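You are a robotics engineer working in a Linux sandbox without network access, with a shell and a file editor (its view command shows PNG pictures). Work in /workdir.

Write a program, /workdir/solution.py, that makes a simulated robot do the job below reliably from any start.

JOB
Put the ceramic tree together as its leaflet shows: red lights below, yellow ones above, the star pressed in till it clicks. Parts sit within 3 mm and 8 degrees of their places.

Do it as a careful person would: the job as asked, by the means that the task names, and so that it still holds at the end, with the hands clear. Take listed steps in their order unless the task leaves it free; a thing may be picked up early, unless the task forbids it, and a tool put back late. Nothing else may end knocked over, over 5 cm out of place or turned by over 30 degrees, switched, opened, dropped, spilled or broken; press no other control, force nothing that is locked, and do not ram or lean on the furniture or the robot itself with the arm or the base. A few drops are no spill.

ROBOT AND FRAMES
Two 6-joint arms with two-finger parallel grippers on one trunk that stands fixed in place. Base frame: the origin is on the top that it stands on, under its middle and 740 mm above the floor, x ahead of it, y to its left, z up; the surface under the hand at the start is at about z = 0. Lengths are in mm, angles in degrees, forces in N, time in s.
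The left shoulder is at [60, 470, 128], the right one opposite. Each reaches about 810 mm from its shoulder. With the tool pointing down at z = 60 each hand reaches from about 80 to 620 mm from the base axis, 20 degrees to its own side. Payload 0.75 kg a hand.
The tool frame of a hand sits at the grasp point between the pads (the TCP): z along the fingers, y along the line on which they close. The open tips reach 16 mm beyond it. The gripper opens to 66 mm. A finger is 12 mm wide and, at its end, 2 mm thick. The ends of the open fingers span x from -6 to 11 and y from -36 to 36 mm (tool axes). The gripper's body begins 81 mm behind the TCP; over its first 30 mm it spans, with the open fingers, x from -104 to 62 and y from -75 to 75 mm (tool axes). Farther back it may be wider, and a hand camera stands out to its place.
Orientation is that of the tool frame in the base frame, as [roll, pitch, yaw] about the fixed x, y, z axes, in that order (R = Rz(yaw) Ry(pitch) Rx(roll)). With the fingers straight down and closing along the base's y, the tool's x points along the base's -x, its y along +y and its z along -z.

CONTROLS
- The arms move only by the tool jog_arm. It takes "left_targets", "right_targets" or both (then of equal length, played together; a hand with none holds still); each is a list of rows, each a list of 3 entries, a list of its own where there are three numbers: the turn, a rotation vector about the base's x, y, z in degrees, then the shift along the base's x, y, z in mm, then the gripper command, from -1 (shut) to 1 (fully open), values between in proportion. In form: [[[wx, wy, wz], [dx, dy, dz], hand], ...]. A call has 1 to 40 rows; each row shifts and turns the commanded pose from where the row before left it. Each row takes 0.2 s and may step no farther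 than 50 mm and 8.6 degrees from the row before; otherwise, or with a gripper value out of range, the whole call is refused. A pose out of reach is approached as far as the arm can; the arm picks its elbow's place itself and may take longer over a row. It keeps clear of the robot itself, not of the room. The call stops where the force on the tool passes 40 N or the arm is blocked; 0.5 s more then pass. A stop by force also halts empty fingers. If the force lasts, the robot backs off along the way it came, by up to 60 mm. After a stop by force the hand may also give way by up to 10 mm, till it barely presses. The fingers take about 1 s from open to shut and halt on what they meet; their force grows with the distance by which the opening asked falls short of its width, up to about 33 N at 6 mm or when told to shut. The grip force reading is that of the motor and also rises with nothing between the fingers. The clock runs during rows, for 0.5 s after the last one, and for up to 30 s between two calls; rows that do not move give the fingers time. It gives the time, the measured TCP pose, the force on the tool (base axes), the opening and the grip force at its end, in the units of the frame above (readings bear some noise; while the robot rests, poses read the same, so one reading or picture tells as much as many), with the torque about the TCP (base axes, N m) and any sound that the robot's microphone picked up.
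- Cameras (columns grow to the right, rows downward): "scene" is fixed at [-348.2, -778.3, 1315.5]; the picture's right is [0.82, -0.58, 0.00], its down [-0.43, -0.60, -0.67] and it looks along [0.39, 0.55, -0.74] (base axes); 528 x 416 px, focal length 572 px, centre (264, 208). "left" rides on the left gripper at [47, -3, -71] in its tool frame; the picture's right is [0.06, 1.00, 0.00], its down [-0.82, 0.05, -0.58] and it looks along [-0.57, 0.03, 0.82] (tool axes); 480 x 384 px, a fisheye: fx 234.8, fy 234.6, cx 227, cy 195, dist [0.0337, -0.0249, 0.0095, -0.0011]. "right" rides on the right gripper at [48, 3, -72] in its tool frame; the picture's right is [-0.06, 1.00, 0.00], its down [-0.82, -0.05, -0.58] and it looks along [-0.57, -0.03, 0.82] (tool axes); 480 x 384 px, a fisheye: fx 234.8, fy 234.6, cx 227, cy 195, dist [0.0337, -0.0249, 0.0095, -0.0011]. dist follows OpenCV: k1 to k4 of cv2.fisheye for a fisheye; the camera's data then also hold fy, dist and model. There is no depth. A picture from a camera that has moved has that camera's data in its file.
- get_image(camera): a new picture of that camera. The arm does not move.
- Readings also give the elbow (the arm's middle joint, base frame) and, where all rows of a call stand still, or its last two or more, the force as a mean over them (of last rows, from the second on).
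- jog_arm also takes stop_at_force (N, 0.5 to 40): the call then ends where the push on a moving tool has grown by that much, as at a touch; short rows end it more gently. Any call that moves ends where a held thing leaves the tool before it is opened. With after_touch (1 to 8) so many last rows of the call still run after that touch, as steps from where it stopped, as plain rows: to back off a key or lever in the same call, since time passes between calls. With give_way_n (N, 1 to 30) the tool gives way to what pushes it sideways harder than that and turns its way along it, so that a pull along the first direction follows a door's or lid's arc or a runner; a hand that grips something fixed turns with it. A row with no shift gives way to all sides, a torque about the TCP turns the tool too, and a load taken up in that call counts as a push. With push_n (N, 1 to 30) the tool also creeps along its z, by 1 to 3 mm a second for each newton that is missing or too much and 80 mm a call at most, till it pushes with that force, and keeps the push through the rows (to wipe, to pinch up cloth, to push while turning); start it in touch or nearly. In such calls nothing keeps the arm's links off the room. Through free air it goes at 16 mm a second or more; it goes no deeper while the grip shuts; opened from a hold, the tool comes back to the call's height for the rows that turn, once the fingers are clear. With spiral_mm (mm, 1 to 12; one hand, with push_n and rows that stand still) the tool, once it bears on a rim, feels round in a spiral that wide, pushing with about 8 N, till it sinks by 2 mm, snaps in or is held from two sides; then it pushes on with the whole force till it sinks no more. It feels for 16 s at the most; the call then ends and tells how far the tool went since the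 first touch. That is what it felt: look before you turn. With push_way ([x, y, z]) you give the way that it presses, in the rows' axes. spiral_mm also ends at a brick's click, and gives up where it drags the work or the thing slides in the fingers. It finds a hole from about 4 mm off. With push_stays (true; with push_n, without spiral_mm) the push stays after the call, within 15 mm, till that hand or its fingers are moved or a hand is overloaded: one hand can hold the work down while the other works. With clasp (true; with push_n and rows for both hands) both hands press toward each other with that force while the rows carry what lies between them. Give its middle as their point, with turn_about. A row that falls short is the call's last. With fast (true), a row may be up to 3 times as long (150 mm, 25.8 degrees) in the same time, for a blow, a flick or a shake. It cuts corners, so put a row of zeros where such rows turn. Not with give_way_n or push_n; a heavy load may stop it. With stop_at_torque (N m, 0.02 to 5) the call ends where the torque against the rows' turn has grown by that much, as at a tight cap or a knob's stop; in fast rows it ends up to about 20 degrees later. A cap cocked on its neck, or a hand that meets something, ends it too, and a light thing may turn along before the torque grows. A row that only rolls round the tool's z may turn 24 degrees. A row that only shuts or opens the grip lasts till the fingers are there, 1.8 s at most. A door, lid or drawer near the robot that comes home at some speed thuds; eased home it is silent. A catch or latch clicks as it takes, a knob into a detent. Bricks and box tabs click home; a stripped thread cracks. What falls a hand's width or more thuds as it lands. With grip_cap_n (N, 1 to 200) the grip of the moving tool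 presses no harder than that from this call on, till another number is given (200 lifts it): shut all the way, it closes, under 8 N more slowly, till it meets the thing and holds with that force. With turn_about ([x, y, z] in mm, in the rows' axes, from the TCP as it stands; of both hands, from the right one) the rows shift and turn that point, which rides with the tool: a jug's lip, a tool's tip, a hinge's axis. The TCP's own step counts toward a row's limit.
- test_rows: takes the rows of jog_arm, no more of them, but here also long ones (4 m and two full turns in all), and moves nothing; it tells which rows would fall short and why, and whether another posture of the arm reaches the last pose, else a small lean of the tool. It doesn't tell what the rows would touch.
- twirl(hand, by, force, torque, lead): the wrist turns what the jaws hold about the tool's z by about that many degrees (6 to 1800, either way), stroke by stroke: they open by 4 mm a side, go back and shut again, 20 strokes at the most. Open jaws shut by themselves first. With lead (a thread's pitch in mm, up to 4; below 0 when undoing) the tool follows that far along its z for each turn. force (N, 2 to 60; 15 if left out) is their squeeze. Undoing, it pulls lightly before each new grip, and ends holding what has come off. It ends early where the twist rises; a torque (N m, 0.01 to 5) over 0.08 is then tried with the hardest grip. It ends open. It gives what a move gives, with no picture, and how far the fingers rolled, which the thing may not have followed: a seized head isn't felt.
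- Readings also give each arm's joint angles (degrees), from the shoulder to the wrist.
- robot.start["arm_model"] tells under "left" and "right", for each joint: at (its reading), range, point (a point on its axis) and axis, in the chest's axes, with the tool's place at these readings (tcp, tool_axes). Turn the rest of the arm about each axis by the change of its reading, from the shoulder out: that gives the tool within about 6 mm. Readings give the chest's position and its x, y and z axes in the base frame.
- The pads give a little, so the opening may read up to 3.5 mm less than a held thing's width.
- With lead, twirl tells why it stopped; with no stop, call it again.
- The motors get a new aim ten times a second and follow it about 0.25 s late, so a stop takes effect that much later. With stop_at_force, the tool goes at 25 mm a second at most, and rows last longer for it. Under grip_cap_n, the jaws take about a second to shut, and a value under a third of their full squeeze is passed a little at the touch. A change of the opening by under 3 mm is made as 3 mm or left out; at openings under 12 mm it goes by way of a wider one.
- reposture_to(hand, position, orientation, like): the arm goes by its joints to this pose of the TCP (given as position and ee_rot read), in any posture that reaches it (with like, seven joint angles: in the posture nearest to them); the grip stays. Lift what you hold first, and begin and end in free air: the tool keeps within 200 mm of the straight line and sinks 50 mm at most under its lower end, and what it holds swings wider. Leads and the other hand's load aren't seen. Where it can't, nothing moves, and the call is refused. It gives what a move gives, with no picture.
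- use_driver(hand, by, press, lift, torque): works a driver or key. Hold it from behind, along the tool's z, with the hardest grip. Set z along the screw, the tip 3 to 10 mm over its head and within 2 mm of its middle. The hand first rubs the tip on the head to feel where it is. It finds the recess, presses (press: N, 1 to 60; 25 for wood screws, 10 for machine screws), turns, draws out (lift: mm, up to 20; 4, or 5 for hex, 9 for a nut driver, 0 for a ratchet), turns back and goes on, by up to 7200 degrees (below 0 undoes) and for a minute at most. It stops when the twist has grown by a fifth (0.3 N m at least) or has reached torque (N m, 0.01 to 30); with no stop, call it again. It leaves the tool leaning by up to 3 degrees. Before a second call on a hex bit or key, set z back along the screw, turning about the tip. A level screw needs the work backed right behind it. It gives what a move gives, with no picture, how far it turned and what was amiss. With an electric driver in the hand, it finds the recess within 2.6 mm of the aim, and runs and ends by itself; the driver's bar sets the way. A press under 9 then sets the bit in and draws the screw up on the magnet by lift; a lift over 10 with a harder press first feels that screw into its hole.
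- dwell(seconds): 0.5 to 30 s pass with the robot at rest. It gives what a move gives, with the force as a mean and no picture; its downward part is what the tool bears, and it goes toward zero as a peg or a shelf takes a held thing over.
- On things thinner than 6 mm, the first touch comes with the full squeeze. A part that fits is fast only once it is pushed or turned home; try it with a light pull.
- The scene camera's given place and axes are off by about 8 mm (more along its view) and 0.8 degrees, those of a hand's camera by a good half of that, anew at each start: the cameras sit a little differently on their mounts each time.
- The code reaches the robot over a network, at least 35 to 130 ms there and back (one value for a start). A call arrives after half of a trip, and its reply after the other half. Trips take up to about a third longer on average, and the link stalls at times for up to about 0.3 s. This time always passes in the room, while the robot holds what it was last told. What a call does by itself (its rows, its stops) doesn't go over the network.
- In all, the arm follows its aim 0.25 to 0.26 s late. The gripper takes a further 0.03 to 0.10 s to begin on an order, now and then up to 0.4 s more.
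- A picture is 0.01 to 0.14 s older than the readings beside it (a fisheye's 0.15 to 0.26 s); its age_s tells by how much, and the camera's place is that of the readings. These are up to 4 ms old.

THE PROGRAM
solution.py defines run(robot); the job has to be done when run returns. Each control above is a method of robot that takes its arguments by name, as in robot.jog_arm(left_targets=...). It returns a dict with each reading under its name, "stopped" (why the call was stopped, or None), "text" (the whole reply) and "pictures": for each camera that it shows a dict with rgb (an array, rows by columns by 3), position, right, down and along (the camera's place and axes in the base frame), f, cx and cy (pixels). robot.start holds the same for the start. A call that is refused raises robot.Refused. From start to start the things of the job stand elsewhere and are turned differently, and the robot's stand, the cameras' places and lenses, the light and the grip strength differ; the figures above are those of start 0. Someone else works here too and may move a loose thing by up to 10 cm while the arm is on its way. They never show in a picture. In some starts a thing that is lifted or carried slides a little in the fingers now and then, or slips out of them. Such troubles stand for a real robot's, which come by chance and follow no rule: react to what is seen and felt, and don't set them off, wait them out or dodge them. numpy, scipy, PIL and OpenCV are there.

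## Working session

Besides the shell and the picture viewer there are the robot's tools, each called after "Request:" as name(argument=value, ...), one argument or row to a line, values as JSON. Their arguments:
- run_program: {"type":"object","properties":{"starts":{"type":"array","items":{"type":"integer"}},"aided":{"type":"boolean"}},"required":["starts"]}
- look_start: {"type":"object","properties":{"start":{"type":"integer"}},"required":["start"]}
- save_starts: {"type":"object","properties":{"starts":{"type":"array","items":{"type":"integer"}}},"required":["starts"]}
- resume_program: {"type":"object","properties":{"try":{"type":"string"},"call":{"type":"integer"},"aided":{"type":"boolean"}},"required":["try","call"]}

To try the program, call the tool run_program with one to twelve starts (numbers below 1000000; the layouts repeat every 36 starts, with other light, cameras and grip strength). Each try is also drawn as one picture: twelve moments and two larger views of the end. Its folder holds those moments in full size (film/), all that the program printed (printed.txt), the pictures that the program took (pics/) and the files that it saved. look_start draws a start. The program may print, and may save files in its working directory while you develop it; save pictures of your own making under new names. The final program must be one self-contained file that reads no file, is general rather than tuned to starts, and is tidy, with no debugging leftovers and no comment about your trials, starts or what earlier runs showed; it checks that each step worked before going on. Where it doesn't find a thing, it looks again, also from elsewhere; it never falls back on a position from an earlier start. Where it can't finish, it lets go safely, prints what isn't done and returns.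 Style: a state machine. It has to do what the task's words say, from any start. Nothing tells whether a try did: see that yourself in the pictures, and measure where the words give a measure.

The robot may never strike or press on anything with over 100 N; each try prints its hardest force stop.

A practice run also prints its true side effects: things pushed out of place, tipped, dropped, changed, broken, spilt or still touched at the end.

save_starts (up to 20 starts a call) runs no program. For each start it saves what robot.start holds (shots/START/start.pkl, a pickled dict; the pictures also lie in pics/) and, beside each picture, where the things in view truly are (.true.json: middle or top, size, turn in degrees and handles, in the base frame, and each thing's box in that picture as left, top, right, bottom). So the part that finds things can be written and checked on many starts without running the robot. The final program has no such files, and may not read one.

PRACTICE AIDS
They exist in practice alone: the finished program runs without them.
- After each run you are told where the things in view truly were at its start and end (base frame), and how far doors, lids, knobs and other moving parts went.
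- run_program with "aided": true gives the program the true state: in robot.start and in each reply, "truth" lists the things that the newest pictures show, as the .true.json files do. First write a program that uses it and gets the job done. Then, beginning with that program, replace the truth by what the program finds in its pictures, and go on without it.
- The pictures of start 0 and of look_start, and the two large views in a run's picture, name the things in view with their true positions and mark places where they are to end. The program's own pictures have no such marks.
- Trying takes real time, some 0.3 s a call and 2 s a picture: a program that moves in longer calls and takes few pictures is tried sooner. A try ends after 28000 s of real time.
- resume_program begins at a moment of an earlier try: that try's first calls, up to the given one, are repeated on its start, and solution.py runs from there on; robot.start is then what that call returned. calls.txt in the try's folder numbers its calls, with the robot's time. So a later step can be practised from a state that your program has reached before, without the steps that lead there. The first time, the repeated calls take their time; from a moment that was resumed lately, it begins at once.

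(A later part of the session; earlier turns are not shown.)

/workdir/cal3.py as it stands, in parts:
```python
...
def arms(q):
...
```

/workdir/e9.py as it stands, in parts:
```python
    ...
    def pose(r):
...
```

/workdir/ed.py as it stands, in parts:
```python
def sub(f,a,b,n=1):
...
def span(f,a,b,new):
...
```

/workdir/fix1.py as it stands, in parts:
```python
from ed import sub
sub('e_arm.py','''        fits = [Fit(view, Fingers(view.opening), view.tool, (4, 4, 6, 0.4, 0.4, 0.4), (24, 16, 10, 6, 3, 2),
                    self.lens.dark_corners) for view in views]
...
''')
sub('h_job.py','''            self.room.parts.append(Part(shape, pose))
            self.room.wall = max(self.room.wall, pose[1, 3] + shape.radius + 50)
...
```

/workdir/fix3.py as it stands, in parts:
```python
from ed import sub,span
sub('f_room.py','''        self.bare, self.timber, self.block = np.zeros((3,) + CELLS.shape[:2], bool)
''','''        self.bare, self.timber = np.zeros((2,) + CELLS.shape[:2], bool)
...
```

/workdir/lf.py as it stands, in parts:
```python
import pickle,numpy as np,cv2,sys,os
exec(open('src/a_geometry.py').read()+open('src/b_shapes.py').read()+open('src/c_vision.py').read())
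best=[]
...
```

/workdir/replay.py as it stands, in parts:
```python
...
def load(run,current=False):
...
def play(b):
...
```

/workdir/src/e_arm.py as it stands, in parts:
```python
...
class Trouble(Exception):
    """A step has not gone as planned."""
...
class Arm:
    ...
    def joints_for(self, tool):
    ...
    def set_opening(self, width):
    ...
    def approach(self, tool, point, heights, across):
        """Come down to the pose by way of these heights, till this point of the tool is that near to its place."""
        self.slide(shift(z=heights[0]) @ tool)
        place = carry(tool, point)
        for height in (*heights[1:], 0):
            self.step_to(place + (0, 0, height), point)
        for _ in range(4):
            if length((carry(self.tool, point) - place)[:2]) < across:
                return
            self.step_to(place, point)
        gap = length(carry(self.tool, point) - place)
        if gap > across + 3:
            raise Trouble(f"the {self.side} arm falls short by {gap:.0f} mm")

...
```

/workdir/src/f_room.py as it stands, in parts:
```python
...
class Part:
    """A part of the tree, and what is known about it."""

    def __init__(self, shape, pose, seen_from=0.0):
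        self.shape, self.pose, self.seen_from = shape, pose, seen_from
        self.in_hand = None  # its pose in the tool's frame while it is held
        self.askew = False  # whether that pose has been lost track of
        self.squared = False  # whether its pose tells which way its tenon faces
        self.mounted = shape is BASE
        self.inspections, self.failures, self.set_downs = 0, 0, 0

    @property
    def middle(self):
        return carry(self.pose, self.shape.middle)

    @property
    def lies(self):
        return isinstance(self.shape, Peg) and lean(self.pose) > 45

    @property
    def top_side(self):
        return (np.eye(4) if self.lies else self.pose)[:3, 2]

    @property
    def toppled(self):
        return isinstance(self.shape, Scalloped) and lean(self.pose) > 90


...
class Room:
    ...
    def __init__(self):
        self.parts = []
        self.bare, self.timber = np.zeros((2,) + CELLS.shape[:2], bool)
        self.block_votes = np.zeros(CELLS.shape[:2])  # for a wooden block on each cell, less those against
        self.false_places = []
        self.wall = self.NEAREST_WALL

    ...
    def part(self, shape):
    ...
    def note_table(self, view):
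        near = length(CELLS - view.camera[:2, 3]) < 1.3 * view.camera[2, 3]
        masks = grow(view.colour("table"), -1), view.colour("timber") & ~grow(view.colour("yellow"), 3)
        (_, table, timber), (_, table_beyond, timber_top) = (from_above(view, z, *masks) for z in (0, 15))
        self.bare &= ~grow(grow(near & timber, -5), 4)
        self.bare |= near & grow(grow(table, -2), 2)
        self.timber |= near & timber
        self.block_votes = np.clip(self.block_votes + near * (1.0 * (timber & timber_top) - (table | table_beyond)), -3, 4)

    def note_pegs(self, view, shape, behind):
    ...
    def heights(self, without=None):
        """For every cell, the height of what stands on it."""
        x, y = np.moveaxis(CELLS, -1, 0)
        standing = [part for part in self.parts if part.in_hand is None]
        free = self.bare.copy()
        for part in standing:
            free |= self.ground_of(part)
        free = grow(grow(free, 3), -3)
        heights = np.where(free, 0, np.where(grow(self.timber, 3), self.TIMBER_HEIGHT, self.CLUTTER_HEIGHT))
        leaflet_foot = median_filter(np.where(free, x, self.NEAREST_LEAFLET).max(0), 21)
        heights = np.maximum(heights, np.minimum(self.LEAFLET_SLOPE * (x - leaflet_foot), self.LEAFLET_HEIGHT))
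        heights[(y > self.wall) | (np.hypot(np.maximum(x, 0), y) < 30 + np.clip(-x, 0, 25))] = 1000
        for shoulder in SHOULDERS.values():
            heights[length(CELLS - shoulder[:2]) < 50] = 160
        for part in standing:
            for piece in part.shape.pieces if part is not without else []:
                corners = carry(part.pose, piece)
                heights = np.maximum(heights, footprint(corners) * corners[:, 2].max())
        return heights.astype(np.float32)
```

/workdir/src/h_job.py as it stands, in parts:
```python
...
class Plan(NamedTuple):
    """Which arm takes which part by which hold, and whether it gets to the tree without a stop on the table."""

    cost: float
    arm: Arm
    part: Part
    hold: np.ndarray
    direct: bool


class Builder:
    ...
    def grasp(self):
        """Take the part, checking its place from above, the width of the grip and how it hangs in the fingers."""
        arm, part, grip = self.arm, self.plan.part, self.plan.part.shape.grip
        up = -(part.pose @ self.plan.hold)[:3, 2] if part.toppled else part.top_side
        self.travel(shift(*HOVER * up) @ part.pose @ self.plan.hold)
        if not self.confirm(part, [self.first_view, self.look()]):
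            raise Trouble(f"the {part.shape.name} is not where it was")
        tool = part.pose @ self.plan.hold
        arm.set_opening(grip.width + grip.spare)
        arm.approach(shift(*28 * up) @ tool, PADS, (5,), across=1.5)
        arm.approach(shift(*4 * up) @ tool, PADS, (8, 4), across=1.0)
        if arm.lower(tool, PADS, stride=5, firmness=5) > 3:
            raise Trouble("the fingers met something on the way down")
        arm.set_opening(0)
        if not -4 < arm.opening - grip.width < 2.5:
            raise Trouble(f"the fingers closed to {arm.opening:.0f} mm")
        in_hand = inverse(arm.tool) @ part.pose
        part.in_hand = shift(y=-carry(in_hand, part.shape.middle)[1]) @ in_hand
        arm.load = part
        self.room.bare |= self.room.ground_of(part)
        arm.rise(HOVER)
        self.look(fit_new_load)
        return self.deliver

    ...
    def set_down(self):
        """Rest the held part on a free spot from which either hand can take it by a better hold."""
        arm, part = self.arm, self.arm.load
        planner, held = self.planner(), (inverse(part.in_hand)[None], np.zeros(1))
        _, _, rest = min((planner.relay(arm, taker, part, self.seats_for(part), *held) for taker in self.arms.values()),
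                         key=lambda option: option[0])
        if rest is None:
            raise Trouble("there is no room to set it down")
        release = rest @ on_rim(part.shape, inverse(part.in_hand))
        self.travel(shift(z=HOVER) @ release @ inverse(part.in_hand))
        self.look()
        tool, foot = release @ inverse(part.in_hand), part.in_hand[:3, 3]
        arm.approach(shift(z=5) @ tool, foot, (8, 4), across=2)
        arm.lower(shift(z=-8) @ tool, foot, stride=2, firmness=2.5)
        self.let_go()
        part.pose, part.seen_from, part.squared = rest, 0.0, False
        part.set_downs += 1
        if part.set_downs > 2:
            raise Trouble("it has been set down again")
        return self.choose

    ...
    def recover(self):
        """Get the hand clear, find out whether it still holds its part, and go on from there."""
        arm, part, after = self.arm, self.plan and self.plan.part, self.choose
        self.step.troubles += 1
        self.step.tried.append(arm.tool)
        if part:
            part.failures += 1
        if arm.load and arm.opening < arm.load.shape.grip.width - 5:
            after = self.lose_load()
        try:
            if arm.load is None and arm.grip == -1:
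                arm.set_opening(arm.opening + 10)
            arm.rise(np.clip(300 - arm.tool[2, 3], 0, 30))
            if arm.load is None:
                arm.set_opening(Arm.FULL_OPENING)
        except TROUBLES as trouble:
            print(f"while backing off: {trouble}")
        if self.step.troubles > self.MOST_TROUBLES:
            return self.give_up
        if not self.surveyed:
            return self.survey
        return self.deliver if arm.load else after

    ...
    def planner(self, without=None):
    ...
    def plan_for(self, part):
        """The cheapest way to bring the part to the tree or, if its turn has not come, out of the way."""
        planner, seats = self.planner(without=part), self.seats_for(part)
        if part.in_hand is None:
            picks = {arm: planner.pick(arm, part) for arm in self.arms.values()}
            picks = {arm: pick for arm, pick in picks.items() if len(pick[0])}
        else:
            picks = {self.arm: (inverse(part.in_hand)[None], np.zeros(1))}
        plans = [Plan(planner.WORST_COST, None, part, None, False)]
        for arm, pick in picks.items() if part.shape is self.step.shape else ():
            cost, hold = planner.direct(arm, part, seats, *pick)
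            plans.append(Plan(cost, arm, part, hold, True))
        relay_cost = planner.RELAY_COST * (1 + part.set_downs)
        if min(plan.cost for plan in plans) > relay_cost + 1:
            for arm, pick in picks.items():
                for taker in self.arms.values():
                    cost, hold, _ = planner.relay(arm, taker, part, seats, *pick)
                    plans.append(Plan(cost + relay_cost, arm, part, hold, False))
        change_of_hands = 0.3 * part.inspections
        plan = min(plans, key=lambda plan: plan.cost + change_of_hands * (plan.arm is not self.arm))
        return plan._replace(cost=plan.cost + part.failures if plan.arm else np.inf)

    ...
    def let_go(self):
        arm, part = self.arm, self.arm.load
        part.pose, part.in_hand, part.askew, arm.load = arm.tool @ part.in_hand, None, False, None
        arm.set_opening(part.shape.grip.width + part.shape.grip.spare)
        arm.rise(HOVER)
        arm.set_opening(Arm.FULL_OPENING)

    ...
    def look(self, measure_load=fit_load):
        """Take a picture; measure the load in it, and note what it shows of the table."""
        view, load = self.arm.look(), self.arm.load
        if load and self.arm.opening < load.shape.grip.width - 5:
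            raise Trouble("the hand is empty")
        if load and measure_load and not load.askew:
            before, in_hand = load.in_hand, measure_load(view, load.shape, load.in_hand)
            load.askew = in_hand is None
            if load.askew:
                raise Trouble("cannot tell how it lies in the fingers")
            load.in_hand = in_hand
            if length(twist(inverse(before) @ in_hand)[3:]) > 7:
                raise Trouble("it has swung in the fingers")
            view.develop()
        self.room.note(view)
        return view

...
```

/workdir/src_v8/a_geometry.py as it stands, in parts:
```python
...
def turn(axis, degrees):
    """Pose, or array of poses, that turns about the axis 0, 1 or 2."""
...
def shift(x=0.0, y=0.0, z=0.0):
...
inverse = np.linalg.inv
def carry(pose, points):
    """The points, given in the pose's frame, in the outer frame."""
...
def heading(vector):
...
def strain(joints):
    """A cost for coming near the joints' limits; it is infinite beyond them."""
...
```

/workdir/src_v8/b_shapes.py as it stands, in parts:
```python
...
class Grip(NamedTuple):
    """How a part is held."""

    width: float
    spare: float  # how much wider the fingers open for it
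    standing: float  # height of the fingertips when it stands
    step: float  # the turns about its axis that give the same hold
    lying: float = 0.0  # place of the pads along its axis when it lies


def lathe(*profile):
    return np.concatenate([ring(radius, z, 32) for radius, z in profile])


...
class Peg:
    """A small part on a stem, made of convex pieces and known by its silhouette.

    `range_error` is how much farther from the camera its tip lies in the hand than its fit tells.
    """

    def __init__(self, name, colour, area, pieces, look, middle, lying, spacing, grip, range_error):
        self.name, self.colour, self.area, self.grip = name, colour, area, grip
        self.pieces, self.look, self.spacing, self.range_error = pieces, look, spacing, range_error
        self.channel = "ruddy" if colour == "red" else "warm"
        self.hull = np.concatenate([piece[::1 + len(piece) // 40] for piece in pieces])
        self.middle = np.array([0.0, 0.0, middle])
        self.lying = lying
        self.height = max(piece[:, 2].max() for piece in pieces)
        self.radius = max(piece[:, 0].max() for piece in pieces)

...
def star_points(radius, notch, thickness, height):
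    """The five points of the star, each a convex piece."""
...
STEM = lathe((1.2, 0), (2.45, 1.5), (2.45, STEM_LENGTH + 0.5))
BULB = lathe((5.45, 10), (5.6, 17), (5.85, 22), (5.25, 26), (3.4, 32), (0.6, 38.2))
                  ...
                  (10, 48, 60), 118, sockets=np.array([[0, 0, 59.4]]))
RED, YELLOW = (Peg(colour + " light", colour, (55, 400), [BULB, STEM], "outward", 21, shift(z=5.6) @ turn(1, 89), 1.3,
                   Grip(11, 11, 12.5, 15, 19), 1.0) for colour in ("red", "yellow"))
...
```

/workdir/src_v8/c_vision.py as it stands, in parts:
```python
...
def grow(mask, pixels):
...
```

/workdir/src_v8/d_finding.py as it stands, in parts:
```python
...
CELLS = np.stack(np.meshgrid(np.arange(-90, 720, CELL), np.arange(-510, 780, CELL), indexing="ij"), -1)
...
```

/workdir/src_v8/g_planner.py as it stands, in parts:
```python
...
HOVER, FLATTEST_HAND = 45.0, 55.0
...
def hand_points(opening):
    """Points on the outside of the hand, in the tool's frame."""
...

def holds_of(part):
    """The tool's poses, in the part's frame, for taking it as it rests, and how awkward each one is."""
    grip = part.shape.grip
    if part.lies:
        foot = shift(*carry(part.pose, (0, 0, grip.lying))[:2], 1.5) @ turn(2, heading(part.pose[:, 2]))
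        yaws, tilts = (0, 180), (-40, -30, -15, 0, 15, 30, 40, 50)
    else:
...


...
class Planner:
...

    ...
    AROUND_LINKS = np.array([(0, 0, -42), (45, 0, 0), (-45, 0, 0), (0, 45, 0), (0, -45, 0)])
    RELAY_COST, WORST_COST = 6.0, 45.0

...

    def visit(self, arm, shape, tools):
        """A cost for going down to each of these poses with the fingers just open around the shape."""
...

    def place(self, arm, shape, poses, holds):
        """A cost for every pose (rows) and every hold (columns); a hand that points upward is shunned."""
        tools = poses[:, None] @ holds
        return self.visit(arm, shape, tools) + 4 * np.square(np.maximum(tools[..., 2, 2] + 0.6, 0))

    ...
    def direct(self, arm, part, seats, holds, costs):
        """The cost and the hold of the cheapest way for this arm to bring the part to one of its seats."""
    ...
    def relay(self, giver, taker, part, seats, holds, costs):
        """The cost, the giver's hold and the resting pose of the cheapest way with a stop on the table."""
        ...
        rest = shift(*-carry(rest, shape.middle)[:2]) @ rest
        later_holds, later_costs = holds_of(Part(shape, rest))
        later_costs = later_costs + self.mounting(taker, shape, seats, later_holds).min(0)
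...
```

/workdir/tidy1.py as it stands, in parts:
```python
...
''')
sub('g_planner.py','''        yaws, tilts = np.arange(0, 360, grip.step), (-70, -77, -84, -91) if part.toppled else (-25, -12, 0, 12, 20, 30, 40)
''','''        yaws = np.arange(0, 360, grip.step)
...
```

```bash
cd /workdir; cat rec.py x4.py x5.py dev.py plan36.py; cat ed.py sm.sh; ls; ls runs 2>/dev/null | tail -5
```

```text
# ---- development only
import pickle, time, traceback, sys
class Rec:
    def __init__(s, robot):
        s.robot, s.start, s.Refused, s.log = robot, robot.start, robot.Refused, []
    def __getattr__(s, name):
        def call(**kw):
            try: r = getattr(s.robot, name)(**kw)
            except s.robot.Refused as e:
                s.log.append((name, kw, str(e))); raise
            r2 = dict(r)
            if r.get('pictures'):
                r2['pictures'] = {k: dict(p, rgb=cv2.imencode('.png', np.asarray(p['rgb']))[1]) for k, p in r['pictures'].items()}
            if r.get('heard'): NOTES.append(f"<{len(s.log) + 1} {r['heard']}>")
            s.log.append((name, kw, r2)); return r
        return call
def traced(builder, rec):
    for name in STATES:
        def wrap_(f, name=name):
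            def g():
                t = time.process_time(); r = None
                try:
                    r = f(); return r
                except Trouble as e:
                    NOTES.append(f'!! {str(e)[:70]}'); raise
                finally:
                    arm = builder.arm
                    TRACE.append(f'{len(rec.log):4d} {name:9s} {builder.step.shape.name:12s} {arm.side} cpu {time.process_time()-t:.1f} cost {builder.plan.cost if builder.plan else 0:.1f} at {np.round(arm.tool[:3,3])} ' + ' '.join(NOTES)); NOTES.clear()
            return g
        if hasattr(builder, name): setattr(builder, name, wrap_(getattr(builder, name)))
    old = builder.look
    def look(*a, **k):
        load = builder.arm.load; before = load and load.in_hand
        arm = builder.arm; by = sys._getframe(1).f_code.co_name
        try: return old(*a, **k)
        finally:
            VIEWS.append(dict(call=len(rec.log), by=by, side=arm.side, joints=arm.joints, opening=arm.opening, load=load and load.shape.name, before=before,
                          in_hand=load and load.in_hand, step=builder.steps.index(builder.step), parts=[(p.shape.name, p.pose.copy(), p.mounted) for p in builder.room.parts if p.in_hand is None]))
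    builder.look = look
STATES = 'survey choose search inspect grasp deliver set_down stack insert press check recover finish review give_up'.split()
TRACE, NOTES, VIEWS = [], [], []
def run(robot):
    rec = Rec(robot); b = globals().get('Dev', Builder)(rec); traced(b, rec)
    try: b.run()
    except Exception: traceback.print_exc(); print(traceback.format_exc()[-1500:])
    finally:
        pickle.dump((rec.start, rec.log), open('rec.pkl', 'wb')); open('trace.txt', 'w').write('\n'.join(TRACE) + '\n')
        pickle.dump(dict(views=VIEWS, errors=b.calibration.errors, arms={s: (a.mount, a.white_balance) for s, a in b.arms.items()},
                         room=(b.room.bare, b.room.timber)), open('views.pkl', 'wb'))


class Dev(Builder):
    """lets parts go on purpose, to practise the recovery"""
    N = {'large tier': 0, 'medium tier': 2, 'small tier': 3, 'star': 2, 'red light': 0, 'yellow light': 0}
    def __init__(s, robot):
        super().__init__(robot); s.rng = np.random.default_rng(int(abs(robot.start['left_position'][0]) * 10)); s.drops = dict(s.N)
    def travel(s, tool):
        arm = s.arm; load = arm.load
        if load and s.drops[load.shape.name] > 0 and s.rng.random() < (0.55 if isinstance(load.shape, Scalloped) else 0.9):
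            s.drops[load.shape.name] -= 1
            path = s.planner().way(arm, tool); k = s.rng.integers(len(path) // 4, len(path) + 1)
            if k: arm.follow(path[:k])
            at = (arm.tool @ load.in_hand)[:3, 3]
            arm.set_opening(load.shape.grip.width + 12); arm.set_opening(0)
            raise Trouble(f'dev drop {length((at - s.carrier.pose[:3, 3])[:2]):.0f} off, z {at[2]:.0f}')
        super().travel(tool)
    def inspect(s):
        try: return super().inspect()
        finally:
            p = s.plan.part
            if p.failures: NOTES.append(f'[landed {length((p.pose - s.carrier.pose)[:2, 3]):.0f} off, z {p.pose[2, 3]:.0f} lean {lean(p.pose):.0f} {"" if p in s.room.parts else "LOST"}]')


class Dev(Builder):
    """tips the upper tiers over on purpose, and leaves the lights out"""
    def __init__(s, robot):
        super().__init__(robot); s.rng = np.random.default_rng(int(abs(robot.start['left_position'][0]) * 10)); s.todo = {MEDIUM, SMALL}
        s.steps = [st for st in s.steps if st.socket is None]; s.step = s.steps[0]; s.clicked = True
    def deliver(s):
        arm = s.arm; load = arm.load
        if load.shape in s.todo and load.shape is s.step.shape:
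            s.todo.remove(load.shape); P = s.planner(); spots = list(P.free_spots(load.shape, (arm,)))[:8]
            poses = np.array([shift(*sp, 105) @ turn(2, yaw) @ turn(1, 95) @ turn(2, spin) @ shift(z=-20) for sp in spots for yaw in range(0, 360, 30) for spin in range(0, 360, 45)])
            tools = poses @ inverse(load.in_hand); c = P.cost(arm, tools, loaded_hand_points(arm)) + s.rng.uniform(0, 3, len(tools))
            s.travel(tools[c.argmin()]); arm.set_opening(66); arm.jog([], 5); arm.set_opening(0)
            raise Trouble(f'dev drop cost {c.min():.1f}')
        return super().deliver()
    def inspect(s):
        try: return super().inspect()
        finally:
            p = s.plan.part
            if p.failures: NOTES.append(f'[landed {p.pose[:3, 3].round()} lean {lean(p.pose):.0f} head {heading(p.pose[:, 2]):.0f} {"" if p in s.room.parts else "LOST"}]')
"""offline helpers"""
import pickle,glob,sys,os
from scipy.optimize import least_squares
for f in sorted(glob.glob('/workdir/src/[a-h]_*.py')): exec(open(f).read())
from montage import montage
np.set_printoptions(precision=2,suppress=True,linewidth=200)
def readpose(r,h):
    M=shift(*r[h+'_position']); M[:3,:3]=Rotation.from_euler('xyz',r[h+'_ee_rot'],degrees=True).as_matrix(); return M
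def campose(p):
    R=np.c_[p['right'],p['down'],p['along']]; u,_,v=np.linalg.svd(R); M=shift(*p['position']); M[:3,:3]=u@v; return M
def canvas(v,s=2): return cv2.resize(np.ascontiguousarray(np.clip(v.rgb,0,255).astype(np.uint8)[...,::-1]),None,fx=s,fy=s,interpolation=cv2.INTER_CUBIC)
def dots(im,uv,s=2,col=(255,0,255),r=1):
    for u in np.asarray(uv).reshape(-1,2):
        if np.all(np.abs(u)<2000): cv2.circle(im,tuple(np.round(((u+.5)*s-.5)*8).astype(int).tolist()),int(r*8),col,-1,cv2.LINE_AA,3)
def drawfit(f,s=2,im=None,col=(255,0,255),crop=None):
    im=canvas(f.view,s) if im is None else im
    P,_=f.shape.edges(inverse(f.in_camera)[:3,3]); u=f.view.lens.project(carry(f.in_camera,P)); dots(im,u,s,col)
    if crop:
        c=np.clip(u.mean(0),crop,[480-crop,384-crop]).astype(int); im=im[(c[1]-crop)*s:(c[1]+crop)*s,(c[0]-crop)*s:(c[0]+crop)*s]
    return im
NOTES=[]
from dev import *
import json,time
SH={'tree base':BASE,'large tree tier':LARGE,'medium tree tier':MEDIUM,'small tree tier':SMALL,'red peg light':RED,'yellow peg light':YELLOW,'star':STAR}
class R:
    Refused=ValueError
def things(s):
    T={}
    for f in glob.glob(f'shots/{s}/pics/*.true.json'):
        for t in json.load(open(f))['things']: T[t['name'],tuple(t['centre'])]=t
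    return list(T.values())
def build(s,rng):
    r=R(); r.start=pickle.load(open(f'shots/{s}/start.pkl','rb')); b=Builder(r); room=b.room; room.bare[:]=True
    x=CELLS[...,0]; foot=max(560,max(t['centre'][0]+t['size'][0]/2+25 for t in things(s) if t['name'] in SH)); room.bare[x>foot]=False; room.bare[x<-40]=False
    for t in things(s):
        c=t['centre']; n=t['name']
        if n in SH:
            sh=SH[n]
            if sh is STAR or t['tilt']>45: p=turn(2,rng.uniform(0,360))@sh.lying; p=shift(*(c-carry(p,sh.middle))[:2])@p
            else: p=shift(c[0],c[1],0)@turn(2,t['yaw'])
            room.parts.append(Part(sh,p)); room.parts[-1].squared=True
        elif 'leaflet' not in n:
            a,bb=t['size'][:2]; P=carry(shift(*c)@turn(2,t['yaw']),[(i*a/2,j*bb/2,0) for i in(-1,1) for j in(-1,1)]); f=grow(footprint(P),2); room.bare[f]=False
            if t['size'][2]<30: room.timber[f]=True
    for p in room.parts:
        if isinstance(p.shape,Scalloped): room.wall=max(room.wall,p.pose[1,3]+p.shape.radius+50)
    return b
if __name__=='__main__':
  for s in map(int,sys.argv[1:]):
    b=build(s,np.random.default_rng(s)); out=[]; t0=time.time()
    for st in b.steps:
        b.step=st; L=b.room.loose(st.shape)
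        if not L: out.append('-'); continue
        for hop in range(6):
            plans=[p for p in map(b.plan_for,b.in_the_way()) if p.arm]
            pl=min(plans or map(b.plan_for,b.room.loose(st.shape)),key=lambda p:p.cost)
            if pl.arm is None: out.append(st.shape.name[0]+':INF'); break
            b.arm=pl.arm; part=pl.part; tilt=180-lean(part.pose@pl.hold); part.in_hand=inverse(pl.hold); b.arm.load=part; p2=b.plan_for(part)
            if not p2.direct:
                P=b.planner(); held=(pl.hold[None],np.zeros(1))
                _,_,rest=min((P.relay(b.arm,tk,part,b.seats_for(part),*held) for tk in b.arms.values()),key=lambda o:o[0]); part.pose=rest; part.set_downs+=1
                out.append(f'[{part.shape.name[:3]}{pl.arm.side[0]}{tilt:.0f}/{pl.cost:.0f}]')
            else: out.append(f'{st.shape.name[0]}{"R" if pl.arm.side=="right" else ""}{tilt:.0f}'+(f'/{pl.cost:.0f}' if pl.cost>5.5 else '')); seat=b.best_seat()
            part.in_hand=None; b.arm.load=None
            if p2.direct: break
        pl.part.pose=b.seats()[0]; pl.part.mounted=True
    print(s,' '.join(out),flush=True)
def sub(f,a,b,n=1):
    s=open('/workdir/src/'+f).read(); assert s.count(a)>=1,(f,a)
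    if n==1: assert s.count(a)==1,(f,a,s.count(a))
    open('/workdir/src/'+f,'w').write(s.replace(a,b))
def span(f,a,b,new):
    s=open('/workdir/src/'+f).read(); i=s.index(a); j=s.index(b,i) if b else len(s); open('/workdir/src/'+f,'w').write(s[:i]+new+s[j:])
#!/bin/bash
# sm.sh runs: troubles, risks and odd insertions
for r in "$@"; do echo "== $r"; grep -E '!!|landed|risk|<[0-9]+ thud|search|set_down' runs/$r/trace.txt | sed -E 's/cpu [0-9.]* //; s/ +/ /g; s/\[gap \[[-0. ]*\]\]//; s/ light//; s/ tier//; s/\. / /g; s/\.\]/]/g; s/the (left|right) arm stopped: stopped in //' | cut -c1-170; grep -o 'slope [0-9.]* range [-0-9.]* seen [-0-9.]*' runs/$r/trace.txt | awk '{printf "%s:%s/%s ",$2,$4,$6}'; echo; done
__pycache__
a1.py
a2.py
a3.py
a4.py
a5.py
a6.py
a7.py
a8.py
a9.py
b1.py
b2.py
b3.py
b4.py
b5.py
ba1.py
ba2.py
bm1.py
bm2.py
c1.py
c2.py
c3.py
cache.py
cal1.py
cal2.py
cal3.py
chain.py
clean_v1.py
d1.py
d10.py
d2.py
d3.py
d4.py
d5.py
d6.py
d7.py
d8.py
d9.py
data.py
dev.py
e1.py
e2.py
e3.py
e4.py
e5.py
e6.py
e7.py
e8.py
e9.py
ed.py
eq.py
eq2.py
f1.py
f2.py
f3.py
f4.py
f5.py
f6.py
f7.py
fake1.py
fin.sh
fing1.py
fix1.py
fix2.py
fix3.py
g1.py
g2.py
g3.py
g4.py
g5.py
geo1.py
geo2.py
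geo3.py
kin.py
lf.py
lib0.py
lib1.py
m1.py
m2.py
m3.py
m4.py
m5.py
m6.py
mf1.py
mf2.py
mf3.py
mk.sh
montage.py
off.py
p1.py
p2.py
p3.py
p4.py
pics
plan36.py
plot.py
pv.py
r1.py
r2.py
r3.py
r4.py
r5.py
r6.py
r7.py
r8.py
r9.py
rec.py
replay.py
runs
shots
sm.sh
solution.py
src
src_v1
src_v2
src_v3
src_v4
src_v5
src_v6
src_v7
src_v8
start0
summ.py
t1.py
t2.py
t3.py
t4.py
tidy1.py
tl.py
tmp
tools_view.py
tr.sh
vis0.py
x1.py
x2.py
x3.py
x4.py
x5.py
038_start210
038_start211
039_start200
039_start201
039_start210
```

```bash
cd /workdir; cat replay.py eq2.py; cat bm2.py; cat g5.py; nproc
```

```text
"""replay a recorded run offline: ns,b,rob=load(run); rob.hook(name,kw,reply)"""
import pickle,cv2,numpy as np,sys,os,glob
from montage import montage
np.set_printoptions(precision=2,suppress=True,linewidth=200)
class End(Exception): pass
class Fake:
    class Refused(Exception): pass
    def __init__(s,run):
        s.start,s.log=pickle.load(open(run+'/rec.pkl','rb')); s.i=0; s.truth=None; s.stop=10**9
    def __getattr__(s,name):
        def call(**kw):
            if s.i>=min(len(s.log),s.stop): raise End()
            n,k,r=s.log[s.i]; s.i+=1
            if n!=name: print('diverged at',s.i,n,name); raise End()
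            if isinstance(r,str): raise s.Refused(r)
            r=dict(r)
            if r.get('pictures'): r['pictures']={c:dict(p,rgb=cv2.imdecode(p['rgb'],1)) for c,p in r['pictures'].items()}; s.truth=r.get('truth')
            return r
        return call
def folder(run): return run if os.path.isdir(run) else glob.glob(f'/workdir/runs/{run}*')[0]
def load(run,current=False):
    run=folder(run); ns={}
    src=''.join(open(f).read() for f in sorted(glob.glob('/workdir/src/[a-h]_*.py'))) if current else open(run+'/sol.py' if os.path.exists(run+'/sol.py') else run+'/solution.py').read()
    exec(src,ns); rob=Fake(run); b=ns.get('Dev',ns['Builder'])(rob); return ns,b,rob
def play(b):
    try: b.run()
    except End: pass
def record_views(run):
    """every look with the builder's state"""
    ns,b,rob=load(run); V=[]; old=b.look
    def look(*a,**k):
        load=b.arm.load; before=load and load.in_hand
        v=old(*a,**k); v.call=rob.i; v.truth=rob.truth; v.step=b.step; v.load=load and load.shape; v.before=before; v.in_hand=load and load.in_hand
        v.parts=[(p.shape,p.pose.copy(),p.mounted) for p in b.room.parts if p.in_hand is None]; v.by=sys._getframe(1).f_code.co_name; V.append(v); return v
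    b.look=look; play(b); return ns,b,rob,V
def canvas(v,s=2): return cv2.resize(np.ascontiguousarray(np.clip(v.rgb,0,255).astype(np.uint8)[...,::-1]),None,fx=s,fy=s,interpolation=cv2.INTER_CUBIC)
def dots(im,uv,s=2,col=(255,0,255),r=1):
    for u in np.asarray(uv).reshape(-1,2):
        if np.all(np.abs(u)<2000): cv2.circle(im,tuple(np.round(((u+.5)*s-.5)*8).astype(int).tolist()),int(r*8),col,-1,cv2.LINE_AA,3)
def outline(ns,v,im,shape,pose,s,col=(255,0,255)):
    P,_=shape.edges((np.linalg.inv(pose)@v.camera)[:3,3]); dots(im,v.project(ns['carry'](pose,P)),s,col)
def show(ns,v,s=3,r=70,c=None,marks=True):
    im=canvas(v,s)
    if v.load and marks: outline(ns,v,im,v.load,v.arm.tool_at(v.joints)@v.in_hand,s,(255,255,0))
    if marks:
        for sh,p,m in v.parts:
            if np.linalg.norm(p[:3,3]-v.camera[:3,3])<330 and (sh is v.step.carrier or not hasattr(sh,'rims') or sh is v.step.shape): outline(ns,v,im,sh,p,s)
    if r:
        c=np.clip((227,205) if c is None else c,r,[480-r,384-r]).astype(int); im=im[(c[1]-r)*s:(c[1]+r)*s,(c[0]-r)*s:(c[0]+r)*s]
    return np.ascontiguousarray(im)
import sys,numpy as np,pickle
from replay import *
calls=[]
class Cmp(Fake):
    def __getattr__(s,name):
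        c=Fake.__getattr__(s,name)
        def call(**kw):
            calls.append((name,kw)); return c(**kw)
        return call
ns={}; exec(open(sys.argv[2]).read(),ns); rob=Cmp(folder(sys.argv[1]))
try: ns['run'](rob)
except End: print('End')
pickle.dump(calls,open(sys.argv[3],'wb'))
same=[c[1]==l[1] for c,l in zip(calls,rob.log)]
print(sys.argv[1:3],rob.i,len(rob.log),'first difference from the record',same.index(False) if False in same else None, 'count',same.count(False))
from pv import *
ns=source(); globals().update({k:ns[k] for k in 'grow CELLS carry shift turn footprint'.split()})
def views_of(run):
    V=pickle.load(open(f'runs/{run}/views.pkl','rb')); st,log=pickle.load(open(f'runs/{run}/rec.pkl','rb'))
    rob=R(); rob.start=st; b=ns['Builder'](rob); b.calibration.errors=V['errors']
    for s,a in b.arms.items(): a.mount,a.white_balance=V['arms'][s]
    SH={s.name:s for s in map(ns.get,'BASE LARGE MEDIUM SMALL RED YELLOW STAR'.split())}; info={v['call']:v for v in V['views']}
    for i,(n,k,r) in enumerate(log):
        if n=='get_image':
            a=b.arms[k['camera']]; v=info.get(i+1); a.load=None
            if v:
                a.joints,a.opening=v['joints'],v['opening']
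                if v['load'] and v['in_hand'] is not None: a.load=ns['Part'](SH[v['load']],np.eye(4)); a.load.in_hand=v['in_hand']
            else: a.take_reading([q for m,_,q in log[:i] if m=='jog_arm'][-1])
            yield b,ns['View'](a,cv2.imdecode(r['pictures'][a.side]['rgb'],1)),v,r.get('truth'),SH
if __name__=='__main__':
  tiles=[]; k=int(sys.argv[1])
  for run in [r for r in sorted(os.listdir('runs')) if r[:3] in('036','037','039')][:20][k::2]:
    n=0; T=[]; snaps=[]; offs=[]
    for b,view,v,truth,SH in views_of(run):
        b.room.note_table(view); n+=1; T+=[t for t in truth or [] if t['name']=='peg block']
        if n in(10,60): snaps.append(b.room.block_votes>0)
        if n>=60: break
    t=T[-1]
    for raw in snaps:
        solid=grow(grow(grow(raw,2),-6),4); im=np.where(raw[...,None],np.uint8([60,120,200]),np.uint8([200,220,230])); im[solid]=(30,60,150)
        c=np.array(ns['cell_of'](np.array(t['centre']))); others=ns['CELLS'][solid&~grow(footprint(carry(shift(*t['centre'])@turn(2,t['yaw']),[(i*100,j*36,0) for i in(-1,1) for j in(-1,1)])),5)]
        others=others[others[:,1]>t['centre'][1]-130]
        im=cv2.resize(im[c[0]-24:c[0]+24,c[1]-44:c[1]+44],None,fx=4,fy=4,interpolation=cv2.INTER_NEAREST)
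        P=carry(shift(*t['centre'])@turn(2,t['yaw']),[(i*100,j*36,0) for i,j in((-1,-1),(-1,1),(1,1),(1,-1))])
        uv=((P[:,:2]-CELLS[0,0])/3-(c-[24,44])+.5)*4
        cv2.polylines(im,[uv[:,::-1].round().astype(np.int32)],True,(0,255,0),1); cv2.putText(im,run[-3:]+f' other {len(others)} {others.mean(0).round() if len(others) else ""}',(3,12),0,.4,(0,0,0)); tiles.append(im)
  cv2.imwrite(f'tmp/{"ab"[k]}.png',np.vstack([np.hstack(tiles[i:i+4]) for i in range(0,20,4)]))
"""g5.py runs: seated parts according to the truth of the last pictures (aided)"""
import pickle,sys,numpy as np
Z={'large tree tier':69,'medium tree tier':117,'small tree tier':162,'red peg light':72,'yellow peg light':122,'star':211}
for run in sys.argv[1:]:
    st,log=pickle.load(open(f'runs/{run}/rec.pkl','rb')); T=[r['truth'] for n,k,r in log if n=='get_image' and r.get('truth')]; seen={}; age={}
    c=next(np.array(t['centre']) for ts in T[::-1] for t in ts if t['name']=='large tree tier')
    for i,ts in enumerate(T[::-1]):
        for t in ts:
            if t['name'] in Z and abs(t['centre'][2]-Z[t['name']])<1.5 and t['tilt']<6:
                L=seen.setdefault(t['name'],[])
                if all(np.linalg.norm(np.subtract(t['centre'],o))>20 for o in L): L.append(t['centre']); age[t['name']]=i
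    print(run,' '.join(f'{n[:3]}{len(seen.get(n,[]))}(age {age.get(n)})' for n in Z))
2
```

```bash
cd /workdir; export OMP_NUM_THREADS=1 OPENBLAS_NUM_THREADS=1; cat > ze.py <<'E'
from replay import *
for run in sys.argv[1:]:
    ns,b,rob=load(run); A=ns['Arm']; old=A.step_to; olds=A.slide; out={}
    def step_to(s,place,point,trust=0.5):
        old(s,place,point,trust); f=sys._getframe(1)
        if f.f_code.co_name=='approach': out.setdefault(f.f_back.f_code.co_name,[]).append((ns['carry'](s.tool,point)-place)[2])
    def slide(s,tool):
        olds(s,tool); f=sys._getframe(1)
        if f.f_code.co_name=='approach': out.setdefault('slide '+f.f_back.f_code.co_name,[]).append((s.tool-tool)[2,3])
    A.step_to=step_to; A.slide=slide; play(b)
    print(run,'; '.join(f'{k} n{len(v)} {min(v):.1f}..{max(v):.1f}' for k,v in out.items()),flush=True)
E
(python3 ze.py 037_start13{2,3,4,5,6} > tmp/ze0.txt 2>&1 &) ; (python3 ze.py 037_start1{37,38,39,40,41} > tmp/ze1.txt 2>&1 &); ls runs | grep 037
cat > fix4.py <<'E'
from ed import *
span('b_shapes.py','    lying: float = 0.0','\n\ndef lathe','''    lying: tuple = (0, 0, 0)  # place of the pads in its own frame when it lies
    aslant: float = 0.0  # angle from the tool's x to its axis then
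''')
sub('b_shapes.py','''    `range_error` is how much farther from the camera its tip lies in the hand than its fit tells.
''','''    Its first grip is the one to mount it by; the others are makeshifts for where it lies hemmed in.
    `range_error` is how much farther from the camera its tip lies in the hand than its fit tells.
''')
sub('b_shapes.py','''lying, spacing, grip, range_error):
        self.name, self.colour, self.area, self.grip = name, colour, area, grip
''','''lying, spacing, grips, range_error):
        self.name, self.colour, self.area, self.grip, self.grips = name, colour, area, grips[0], grips
''')
span('b_shapes.py','RED, YELLOW = ',None,'''LIGHT_GRIPS = [Grip(11, 11, 12.5, 15, (0, 0, 19))] + [Grip(38.2, 14, 0, 0, (0, y, 19), 90) for y in (-2.5, 2.5)]
STAR_GRIPS = [Grip(42.8, 12, 30, 180, carry(shift(z=34.3) @ turn(1, angle), (0, 0, 6.9)), angle)
              for angle in range(0, 360, 72)]
RED, YELLOW = (Peg(colour + " light", colour, (55, 400), [BULB, STEM], "outward", 21, shift(z=5.6) @ turn(1, 89), 1.3,
                   LIGHT_GRIPS, 1.0) for colour in ("red", "yellow"))
STAR = Peg("star", "yellow", (400, 1200), [lathe((6.55, 10), (6.55, 18.2)), STEM] + star_points(22.5, 10.2, 6.5, 34.3),
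           "either", 32, shift(z=8.4) @ turn(1, 94) @ turn(2, 90), 1.8, STAR_GRIPS, 2.3)
''')
E
grep -n "in_camera\|def \|^class " src/c_vision.py | head -60; sed -n '/^class Fit/,$p' src/c_vision.py
```

```text
037_start135
037_start136
037_start137
037_start138
037_start139
037_start140
037_start141
037_start142
037_start143
8:def sample(image, pixels):
14:def blur(image, sigma):
18:def disc(radius):
22:def grow(mask, pixels):
26:class Lens:
29:    def __init__(self, picture):
37:    def project(self, points):
43:    def ray(self, pixels):
50:    def silhouette(self, shape, pose):
58:    def behind_fingers(self, mount, opening):
71:    def shows(self, pixels, mask):
76:class View:
79:    def __init__(self, arm, raw):
83:    def develop(self):
94:    def tool(self):
98:    def camera(self):
101:    def project(self, points):
104:    def on_level(self, pixels, z):
110:    def shows(self, pixels):
113:    def silhouette(self, shape, pose):
116:    def colour(self, name):
130:def find_edges(view, shape, pixels, normals, reach):
154:class Fit:
162:    def __init__(self, views, shape, guess, slack, reaches=(8, 5, 3, 2), mask=None, axes=np.eye(4)):
172:        def errors(steps):
191:        self.in_camera = cameras[-1] @ self.pose
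195:    def measure(self, view, pose, reach):
208:def best_of(fits):
class Fit:
    """A shape fitted to the edges in one view or in several; the last one is the main view.

    `slack` says how far the guess may be off, along and about three axes through the shape's middle:
    the base's, turned by `axes`. `mask` is what counts as hidden, if not the hand and its load.
    `quality` is the share of the edges in sight that were found where the fitted pose has them.
    """

    def __init__(self, views, shape, guess, slack, reaches=(8, 5, 3, 2), mask=None, axes=np.eye(4)):
        views = views if isinstance(views, list) else [views]
        self.view, self.shape, self.mask = views[-1], shape, mask
        self.information = np.zeros((6, 6))
        cameras = [inverse(view.camera) for view in views]
        start = shift(*carry(guess, shape.middle)) @ axes
        back = inverse(start) @ guess
        step, weights = np.zeros(6), np.diag(1 / np.square(slack, dtype=float))
        probes = 0.01 * np.eye(7, 6, -1)

        def errors(steps):
            return np.concatenate([
                ((view.lens.project(carry(camera @ start @ nudge(steps) @ back, points)) - targets) * normals).sum(-1)
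                for view, camera, (points, normals, targets) in zip(views, cameras, found)], -1)

        for reach in reaches:
            found = [self.measure(view, camera @ start @ nudge(step) @ back, reach)
                     for view, camera in zip(views, cameras)]
            count = len(found[-1][0])
            if count < 10:
                break
            for _ in range(3):
                error, *probed = errors(step + probes)
                slopes = (probed - error) / 0.01
                trust = 1 / (1 + (error / (0.25 * reach)) ** 2) / (0.3 ** 2 * max(1, count / 20))
                self.information = slopes * trust @ slopes.T
                step = step - np.linalg.solve(self.information + weights, slopes * trust @ error + weights @ step)
        self.quality = (np.abs(errors(step)[-count:]) < 1.0).sum() / self.in_sight if count >= 10 else 0.0
        self.pose = start @ nudge(step) @ back
        self.in_camera = cameras[-1] @ self.pose
        own_axes = np.kron(np.eye(2), (nudge(step) @ back)[:3, :3])
        self.information = own_axes.T @ self.information @ own_axes

    def measure(self, view, pose, reach):
        """The shape's edge points that were found in the view, with their normals and their pixels."""
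        points, tangents = self.shape.edges(inverse(pose)[:3, 3])
        pixels = view.lens.project(carry(pose, points))
        along = unit(view.lens.project(carry(pose, points + 0.1 * tangents)) - pixels)
        normals = along[:, ::-1] * [1, -1]
        shown = view.lens.shows(pixels, view.mask if self.mask is None else self.mask)
        offsets, found = find_edges(view, self.shape, pixels, normals, reach)
        found &= shown
        self.in_sight, self.share_seen = shown.sum(), shown.mean()
        return points[found], normals[found], (pixels + normals * offsets[:, None])[found]


def best_of(fits):
    return max(fits, key=lambda fit: fit.quality, default=None)
```

```bash
cd /workdir; export OMP_NUM_THREADS=1 OPENBLAS_NUM_THREADS=1; cat >> fix4.py <<'E'
sub('b_shapes.py','''Grip(42.8, 12, 30, 180, carry(shift(z=34.3) @ turn(1, angle), (0, 0, 6.9)), angle)''','''Grip(42.8, 12, 30, 180, tuple(carry(shift(z=34.3) @ turn(1, angle), (0, 0, 6.9))), angle)''')
sub('f_room.py','''        self.in_hand = None  # its pose in the tool's frame while it is held
        self.askew = False  # whether that pose has been lost track of
''','''        self.grip, self.in_hand = shape.grip, None  # while it is held: how, and its pose in the tool's frame
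        self.askew = False  # whether that pose has been lost track of, or is a makeshift
''')
sub('f_room.py','''    @property
    def top_side(self):''','''    @property
    def grips(self):
        return self.shape.grips if self.lies else [self.shape.grip]

    @property
    def top_side(self):''')
sub('f_room.py','''        self.bare, self.timber = np.zeros((2,) + CELLS.shape[:2], bool)''','''        self.bare, self.timber, self.block = np.zeros((3,) + CELLS.shape[:2], bool)''')
sub('f_room.py','''    @property
    def block(self):
        return grow(grow(grow(self.block_votes > 0, 2), -6), 4)

''','')
sub('f_room.py','''        self.block_votes = np.clip(self.block_votes + near * (1.0 * (timber & timber_top) - (table | table_beyond)), -3, 4)
''','''        votes = 1.0 * (timber & timber_top) - (table | table_beyond)
        self.block_votes = np.clip(self.block_votes + near * votes, -3, 4)
        self.block = grow(grow(grow(self.block_votes > 0, 2), -6), 4)
''')
sub('f_room.py','''        free = grow(grow(free, 3), -3)
''','''        free = grow(grow(free, 3), -3) & ~self.block
''')
sub('g_planner.py','''def holds_of(part):
    """The tool's poses, in the part's frame, for taking it as it rests, and how awkward each one is."""
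    grip = part.shape.grip
    if part.lies:
        foot = shift(*carry(part.pose, (0, 0, grip.lying))[:2], 1.5) @ turn(2, heading(part.pose[:, 2]))
''','''def holds_of(part, grip):
    """The tool's poses, in the part's frame, for taking it as it rests, and how awkward each one is."""
    if part.lies:
        foot = shift(*carry(part.pose, grip.lying)[:2], 1.5) @ turn(2, heading(part.pose[:, 2]) + grip.aslant)
''')
sub('g_planner.py','''    RELAY_COST, WORST_COST = 6.0, 45.0''','''    MAKESHIFT_COST, RELAY_COST, WORST_COST = 2.0, 6.0, 45.0''')
span('g_planner.py','    def visit(self','    def place(self','''    def visit(self, arm, grip, tools):
        """A cost for going down to each of these poses with the fingers just open for the grip."""
        points = hand_points(grip.width + grip.spare)
        return self.cost(arm, tools, points) + strain(arm.joints_for(shift(z=HOVER) @ tools))

    def pick(self, arm, part, grip):
        """The arm's possible holds on the part, with their costs."""
        holds, costs = holds_of(part, grip)
        costs = costs + self.visit(arm, grip, part.pose @ holds) + self.MAKESHIFT_COST * (grip != part.shape.grip)
        return holds[np.isfinite(costs)], costs[np.isfinite(costs)]

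''')
sub('g_planner.py','self.visit(arm, shape, tools) + 4','self.visit(arm, shape.grip, tools) + 4')
sub('g_planner.py','holds_of(Part(shape, rest))','holds_of(Part(shape, rest), shape.grip)')
sub('h_job.py','''    """Which arm takes which part by which hold, and whether it gets to the tree without a stop on the table."""

    cost: float
    arm: Arm
    part: Part
    hold: np.ndarray
    direct: bool
''','''    """Which arm takes which part and how, and whether it gets to the tree without a stop on the table."""

    cost: float
    part: Part
    arm: Arm = None
    grip: Grip = None
    hold: np.ndarray = None
    direct: bool = False
''')
sub('h_job.py','self.arm, self.plan.part, self.plan.part.shape.grip','self.arm, self.plan.part, self.plan.grip')
sub('h_job.py','''        arm.load = part
        self.room.bare''','''        part.grip, part.askew, arm.load = grip, grip != part.shape.grip, part
        self.room.bare''')
sub('h_job.py','arm.opening < arm.load.shape.grip.width - 5','arm.opening < arm.load.grip.width - 5')
sub('h_job.py','self.arm.opening < load.shape.grip.width - 5','self.arm.opening < load.grip.width - 5')
sub('h_job.py','arm.set_opening(part.shape.grip.width + part.shape.grip.spare)','arm.set_opening(part.grip.width + part.grip.spare)')
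span('h_job.py','''        if part.in_hand is None:
            picks = {arm''','        change_of_hands =','''        if part.in_hand is None:
            picks = {(arm, grip): planner.pick(arm, part, grip) for arm in self.arms.values() for grip in part.grips}
            picks = {key: pick for key, pick in picks.items() if len(pick[0])}
        else:
            picks = {(self.arm, part.grip): (inverse(part.in_hand)[None], np.zeros(1))}
        plans = [Plan(planner.WORST_COST, part)]
        for (arm, grip), pick in picks.items():
            if part.shape is self.step.shape and grip == part.shape.grip:
                cost, hold = planner.direct(arm, part, seats, *pick)
                plans.append(Plan(cost, part, arm, grip, hold, direct=True))
        relay_cost = planner.RELAY_COST * (1 + part.set_downs)
        if min(plan.cost for plan in plans) > relay_cost + 1:
            for (arm, grip), pick in picks.items():
                for taker in self.arms.values():
                    cost, hold, _ = planner.relay(arm, taker, part, seats, *pick)
                    plans.append(Plan(cost + relay_cost, part, arm, grip, hold))
''')
E
python3 fix4.py && ./mk.sh && awk 'length>120 && !/NOTES\./ {print FILENAME": "FNR}' src/*.py; cat tmp/ze0.txt tmp/ze1.txt
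```

```text
Traceback (most recent call last):
  File "/workdir/ze.py", line 3, in <module>
    ns,b,rob=load(run); A=ns['Arm']; old=A.step_to; olds=A.slide; out={}
             ~~~~^^^^^
  File "/workdir/replay.py", line 22, in load
    run=folder(run); ns={}
  File "/workdir/replay.py", line 20, in folder
    def folder(run): return run if os.path.isdir(run) else glob.glob(f'/workdir/runs/{run}*')[0]
                                                           ~~~~~~~~~~~~~~~~~~~~~~~~~~~~~~~~~~^^^
IndexError: list index out of range
large tier: the large tier is not where it was
The tree is put together.
037_start137 slide grasp n26 -3.0..2.1; grasp n40 -0.7..1.1; slide stack n4 -0.1..0.1; stack n14 -0.6..0.8; slide hover_over_socket n9 -1.8..0.9; hover_over_socket n9 -1.1..0.6; slide insert n9 -0.4..1.8; insert n41 -1.2..1.4; slide set_down n1 0.1..0.1; set_down n2 1.2..1.5; slide press n2 -0.2..0.8; press n3 -0.5..0.3
```

```bash
cd /workdir; export OMP_NUM_THREADS=1 OPENBLAS_NUM_THREADS=1; cat > fix5.py <<'E'
from ed import *
sub('e_arm.py','''            self.step_to(place + (0, 0, height), point)
        for _ in range(4):''','''            self.step_to(place + (0, 0, height), point)
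            if (carry(self.tool, point) - place)[2] > height + 4:
                raise Trouble(f"the {self.side} hand is held up on its way down")
        for _ in range(4):''')
sub('h_job.py','arm.approach(shift(z=5) @ tool, foot, (8, 4), across=2)','arm.approach(shift(z=30 if part.askew else 5) @ tool, foot, (8, 4), across=2)')
E
python3 fix5.py; (python3 ze.py 037_start1{35,36,42,43} > tmp/ze0.txt 2>&1 &); sed -i 's/^def build(s,rng):/def build(s,rng):/' plan36.py; time python3 plan36.py 0 1 2 3 4 21; cat tmp/ze1.txt; cat runs/038_start201/printed.txt | head -30
```

```text
0 [yell0/6] l0 r0 r0 r20 r40 m30 y30 y12 y30 y30/6 s0 sR15
1 l0 rR30 r30 r0 r30 m12 y30 y30 y12 yR40 s0 sR15
2 l0 r0 r30 r0 - m0 y12/6 y30 y30 y30 s0 s30
3 [yell0/7] l0 rR30 r30 r0/7 rR30/6 mR30 yR40 y30 y30 y30/6 s0 sR30
4 l0 r30 r30 r30 r30 m12 y30 y0 y40 yR40/6 s0 sR30
21 l0 rR30 r30 r30 r0 m12 y30 y30 y30 yR30 s0 [star15/9] sR30
large tier: the large tier is not where it was
The tree is put together.
037_start137 slide grasp n26 -3.0..2.1; grasp n40 -0.7..1.1; slide stack n4 -0.1..0.1; stack n14 -0.6..0.8; slide hover_over_socket n9 -1.8..0.9; hover_over_socket n9 -1.1..0.6; slide insert n9 -0.4..1.8; insert n41 -1.2..1.4; slide set_down n1 0.1..0.1; set_down n2 1.2..1.5; slide press n2 -0.2..0.8; press n3 -0.5..0.3
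red light: the stem missed the socket
The tree is put together.
037_start138 slide grasp n24 -4.3..4.7; grasp n42 -3.7..3.2; slide stack n4 -1.4..2.1; stack n16 -0.6..1.4; slide hover_over_socket n10 -1.1..2.1; hover_over_socket n12 -0.7..2.3; slide insert n10 -1.5..2.9; insert n66 -1.9..1.7; slide press n2 -0.6..-0.1; press n7 -0.2..0.4
star: the right arm stopped: stopped in row 5 (right hand): the held thing left the tool; the commanded pose is now the measured one
the star has slipped out of the fingers
star: the right arm stopped: stopped in row 2 (right hand): the force on the tool passed its limit at 45 N (the readings are from after the stop); the commanded pose is now the measured one
star: the right arm stopped: stopped in row 2 (right hand): the force on the tool passed its limit at 44 N (the readings are from after the stop); the commanded pose is now the measured one
star: the left arm falls short by 9 mm
star: the right arm stopped: stopped in row 2 (right hand): the force on the tool passed its limit at 47 N (the readings are from after the stop); the commanded pose is now the measured one
star: the left arm falls short by 9 mm
star: the left arm falls short by 9 mm
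star: the right arm stopped: stopped in row 2 (right hand): the force on the tool passed its limit at 44 N (the readings are from after the stop); the commanded pose is now the measured one
star: the star is not where it was
star: the left arm falls short by 9 mm
star: the fingers met something on the way down
star: the right arm stopped: stopped in row 2 (right hand): the force on the tool passed its limit at 46 N (the readings are from after the stop); the commanded pose is now the measured one
star: the right arm stopped: stopped in row 2 (right hand): the force on the tool passed its limit at 48 N (the readings are from after the stop); the commanded pose is now the measured one
star: the left arm falls short by 8 mm
Not done: star not in place, star not pressed in.
real	0m42.103s
user	0m25.936s
sys	0m0.758s
```

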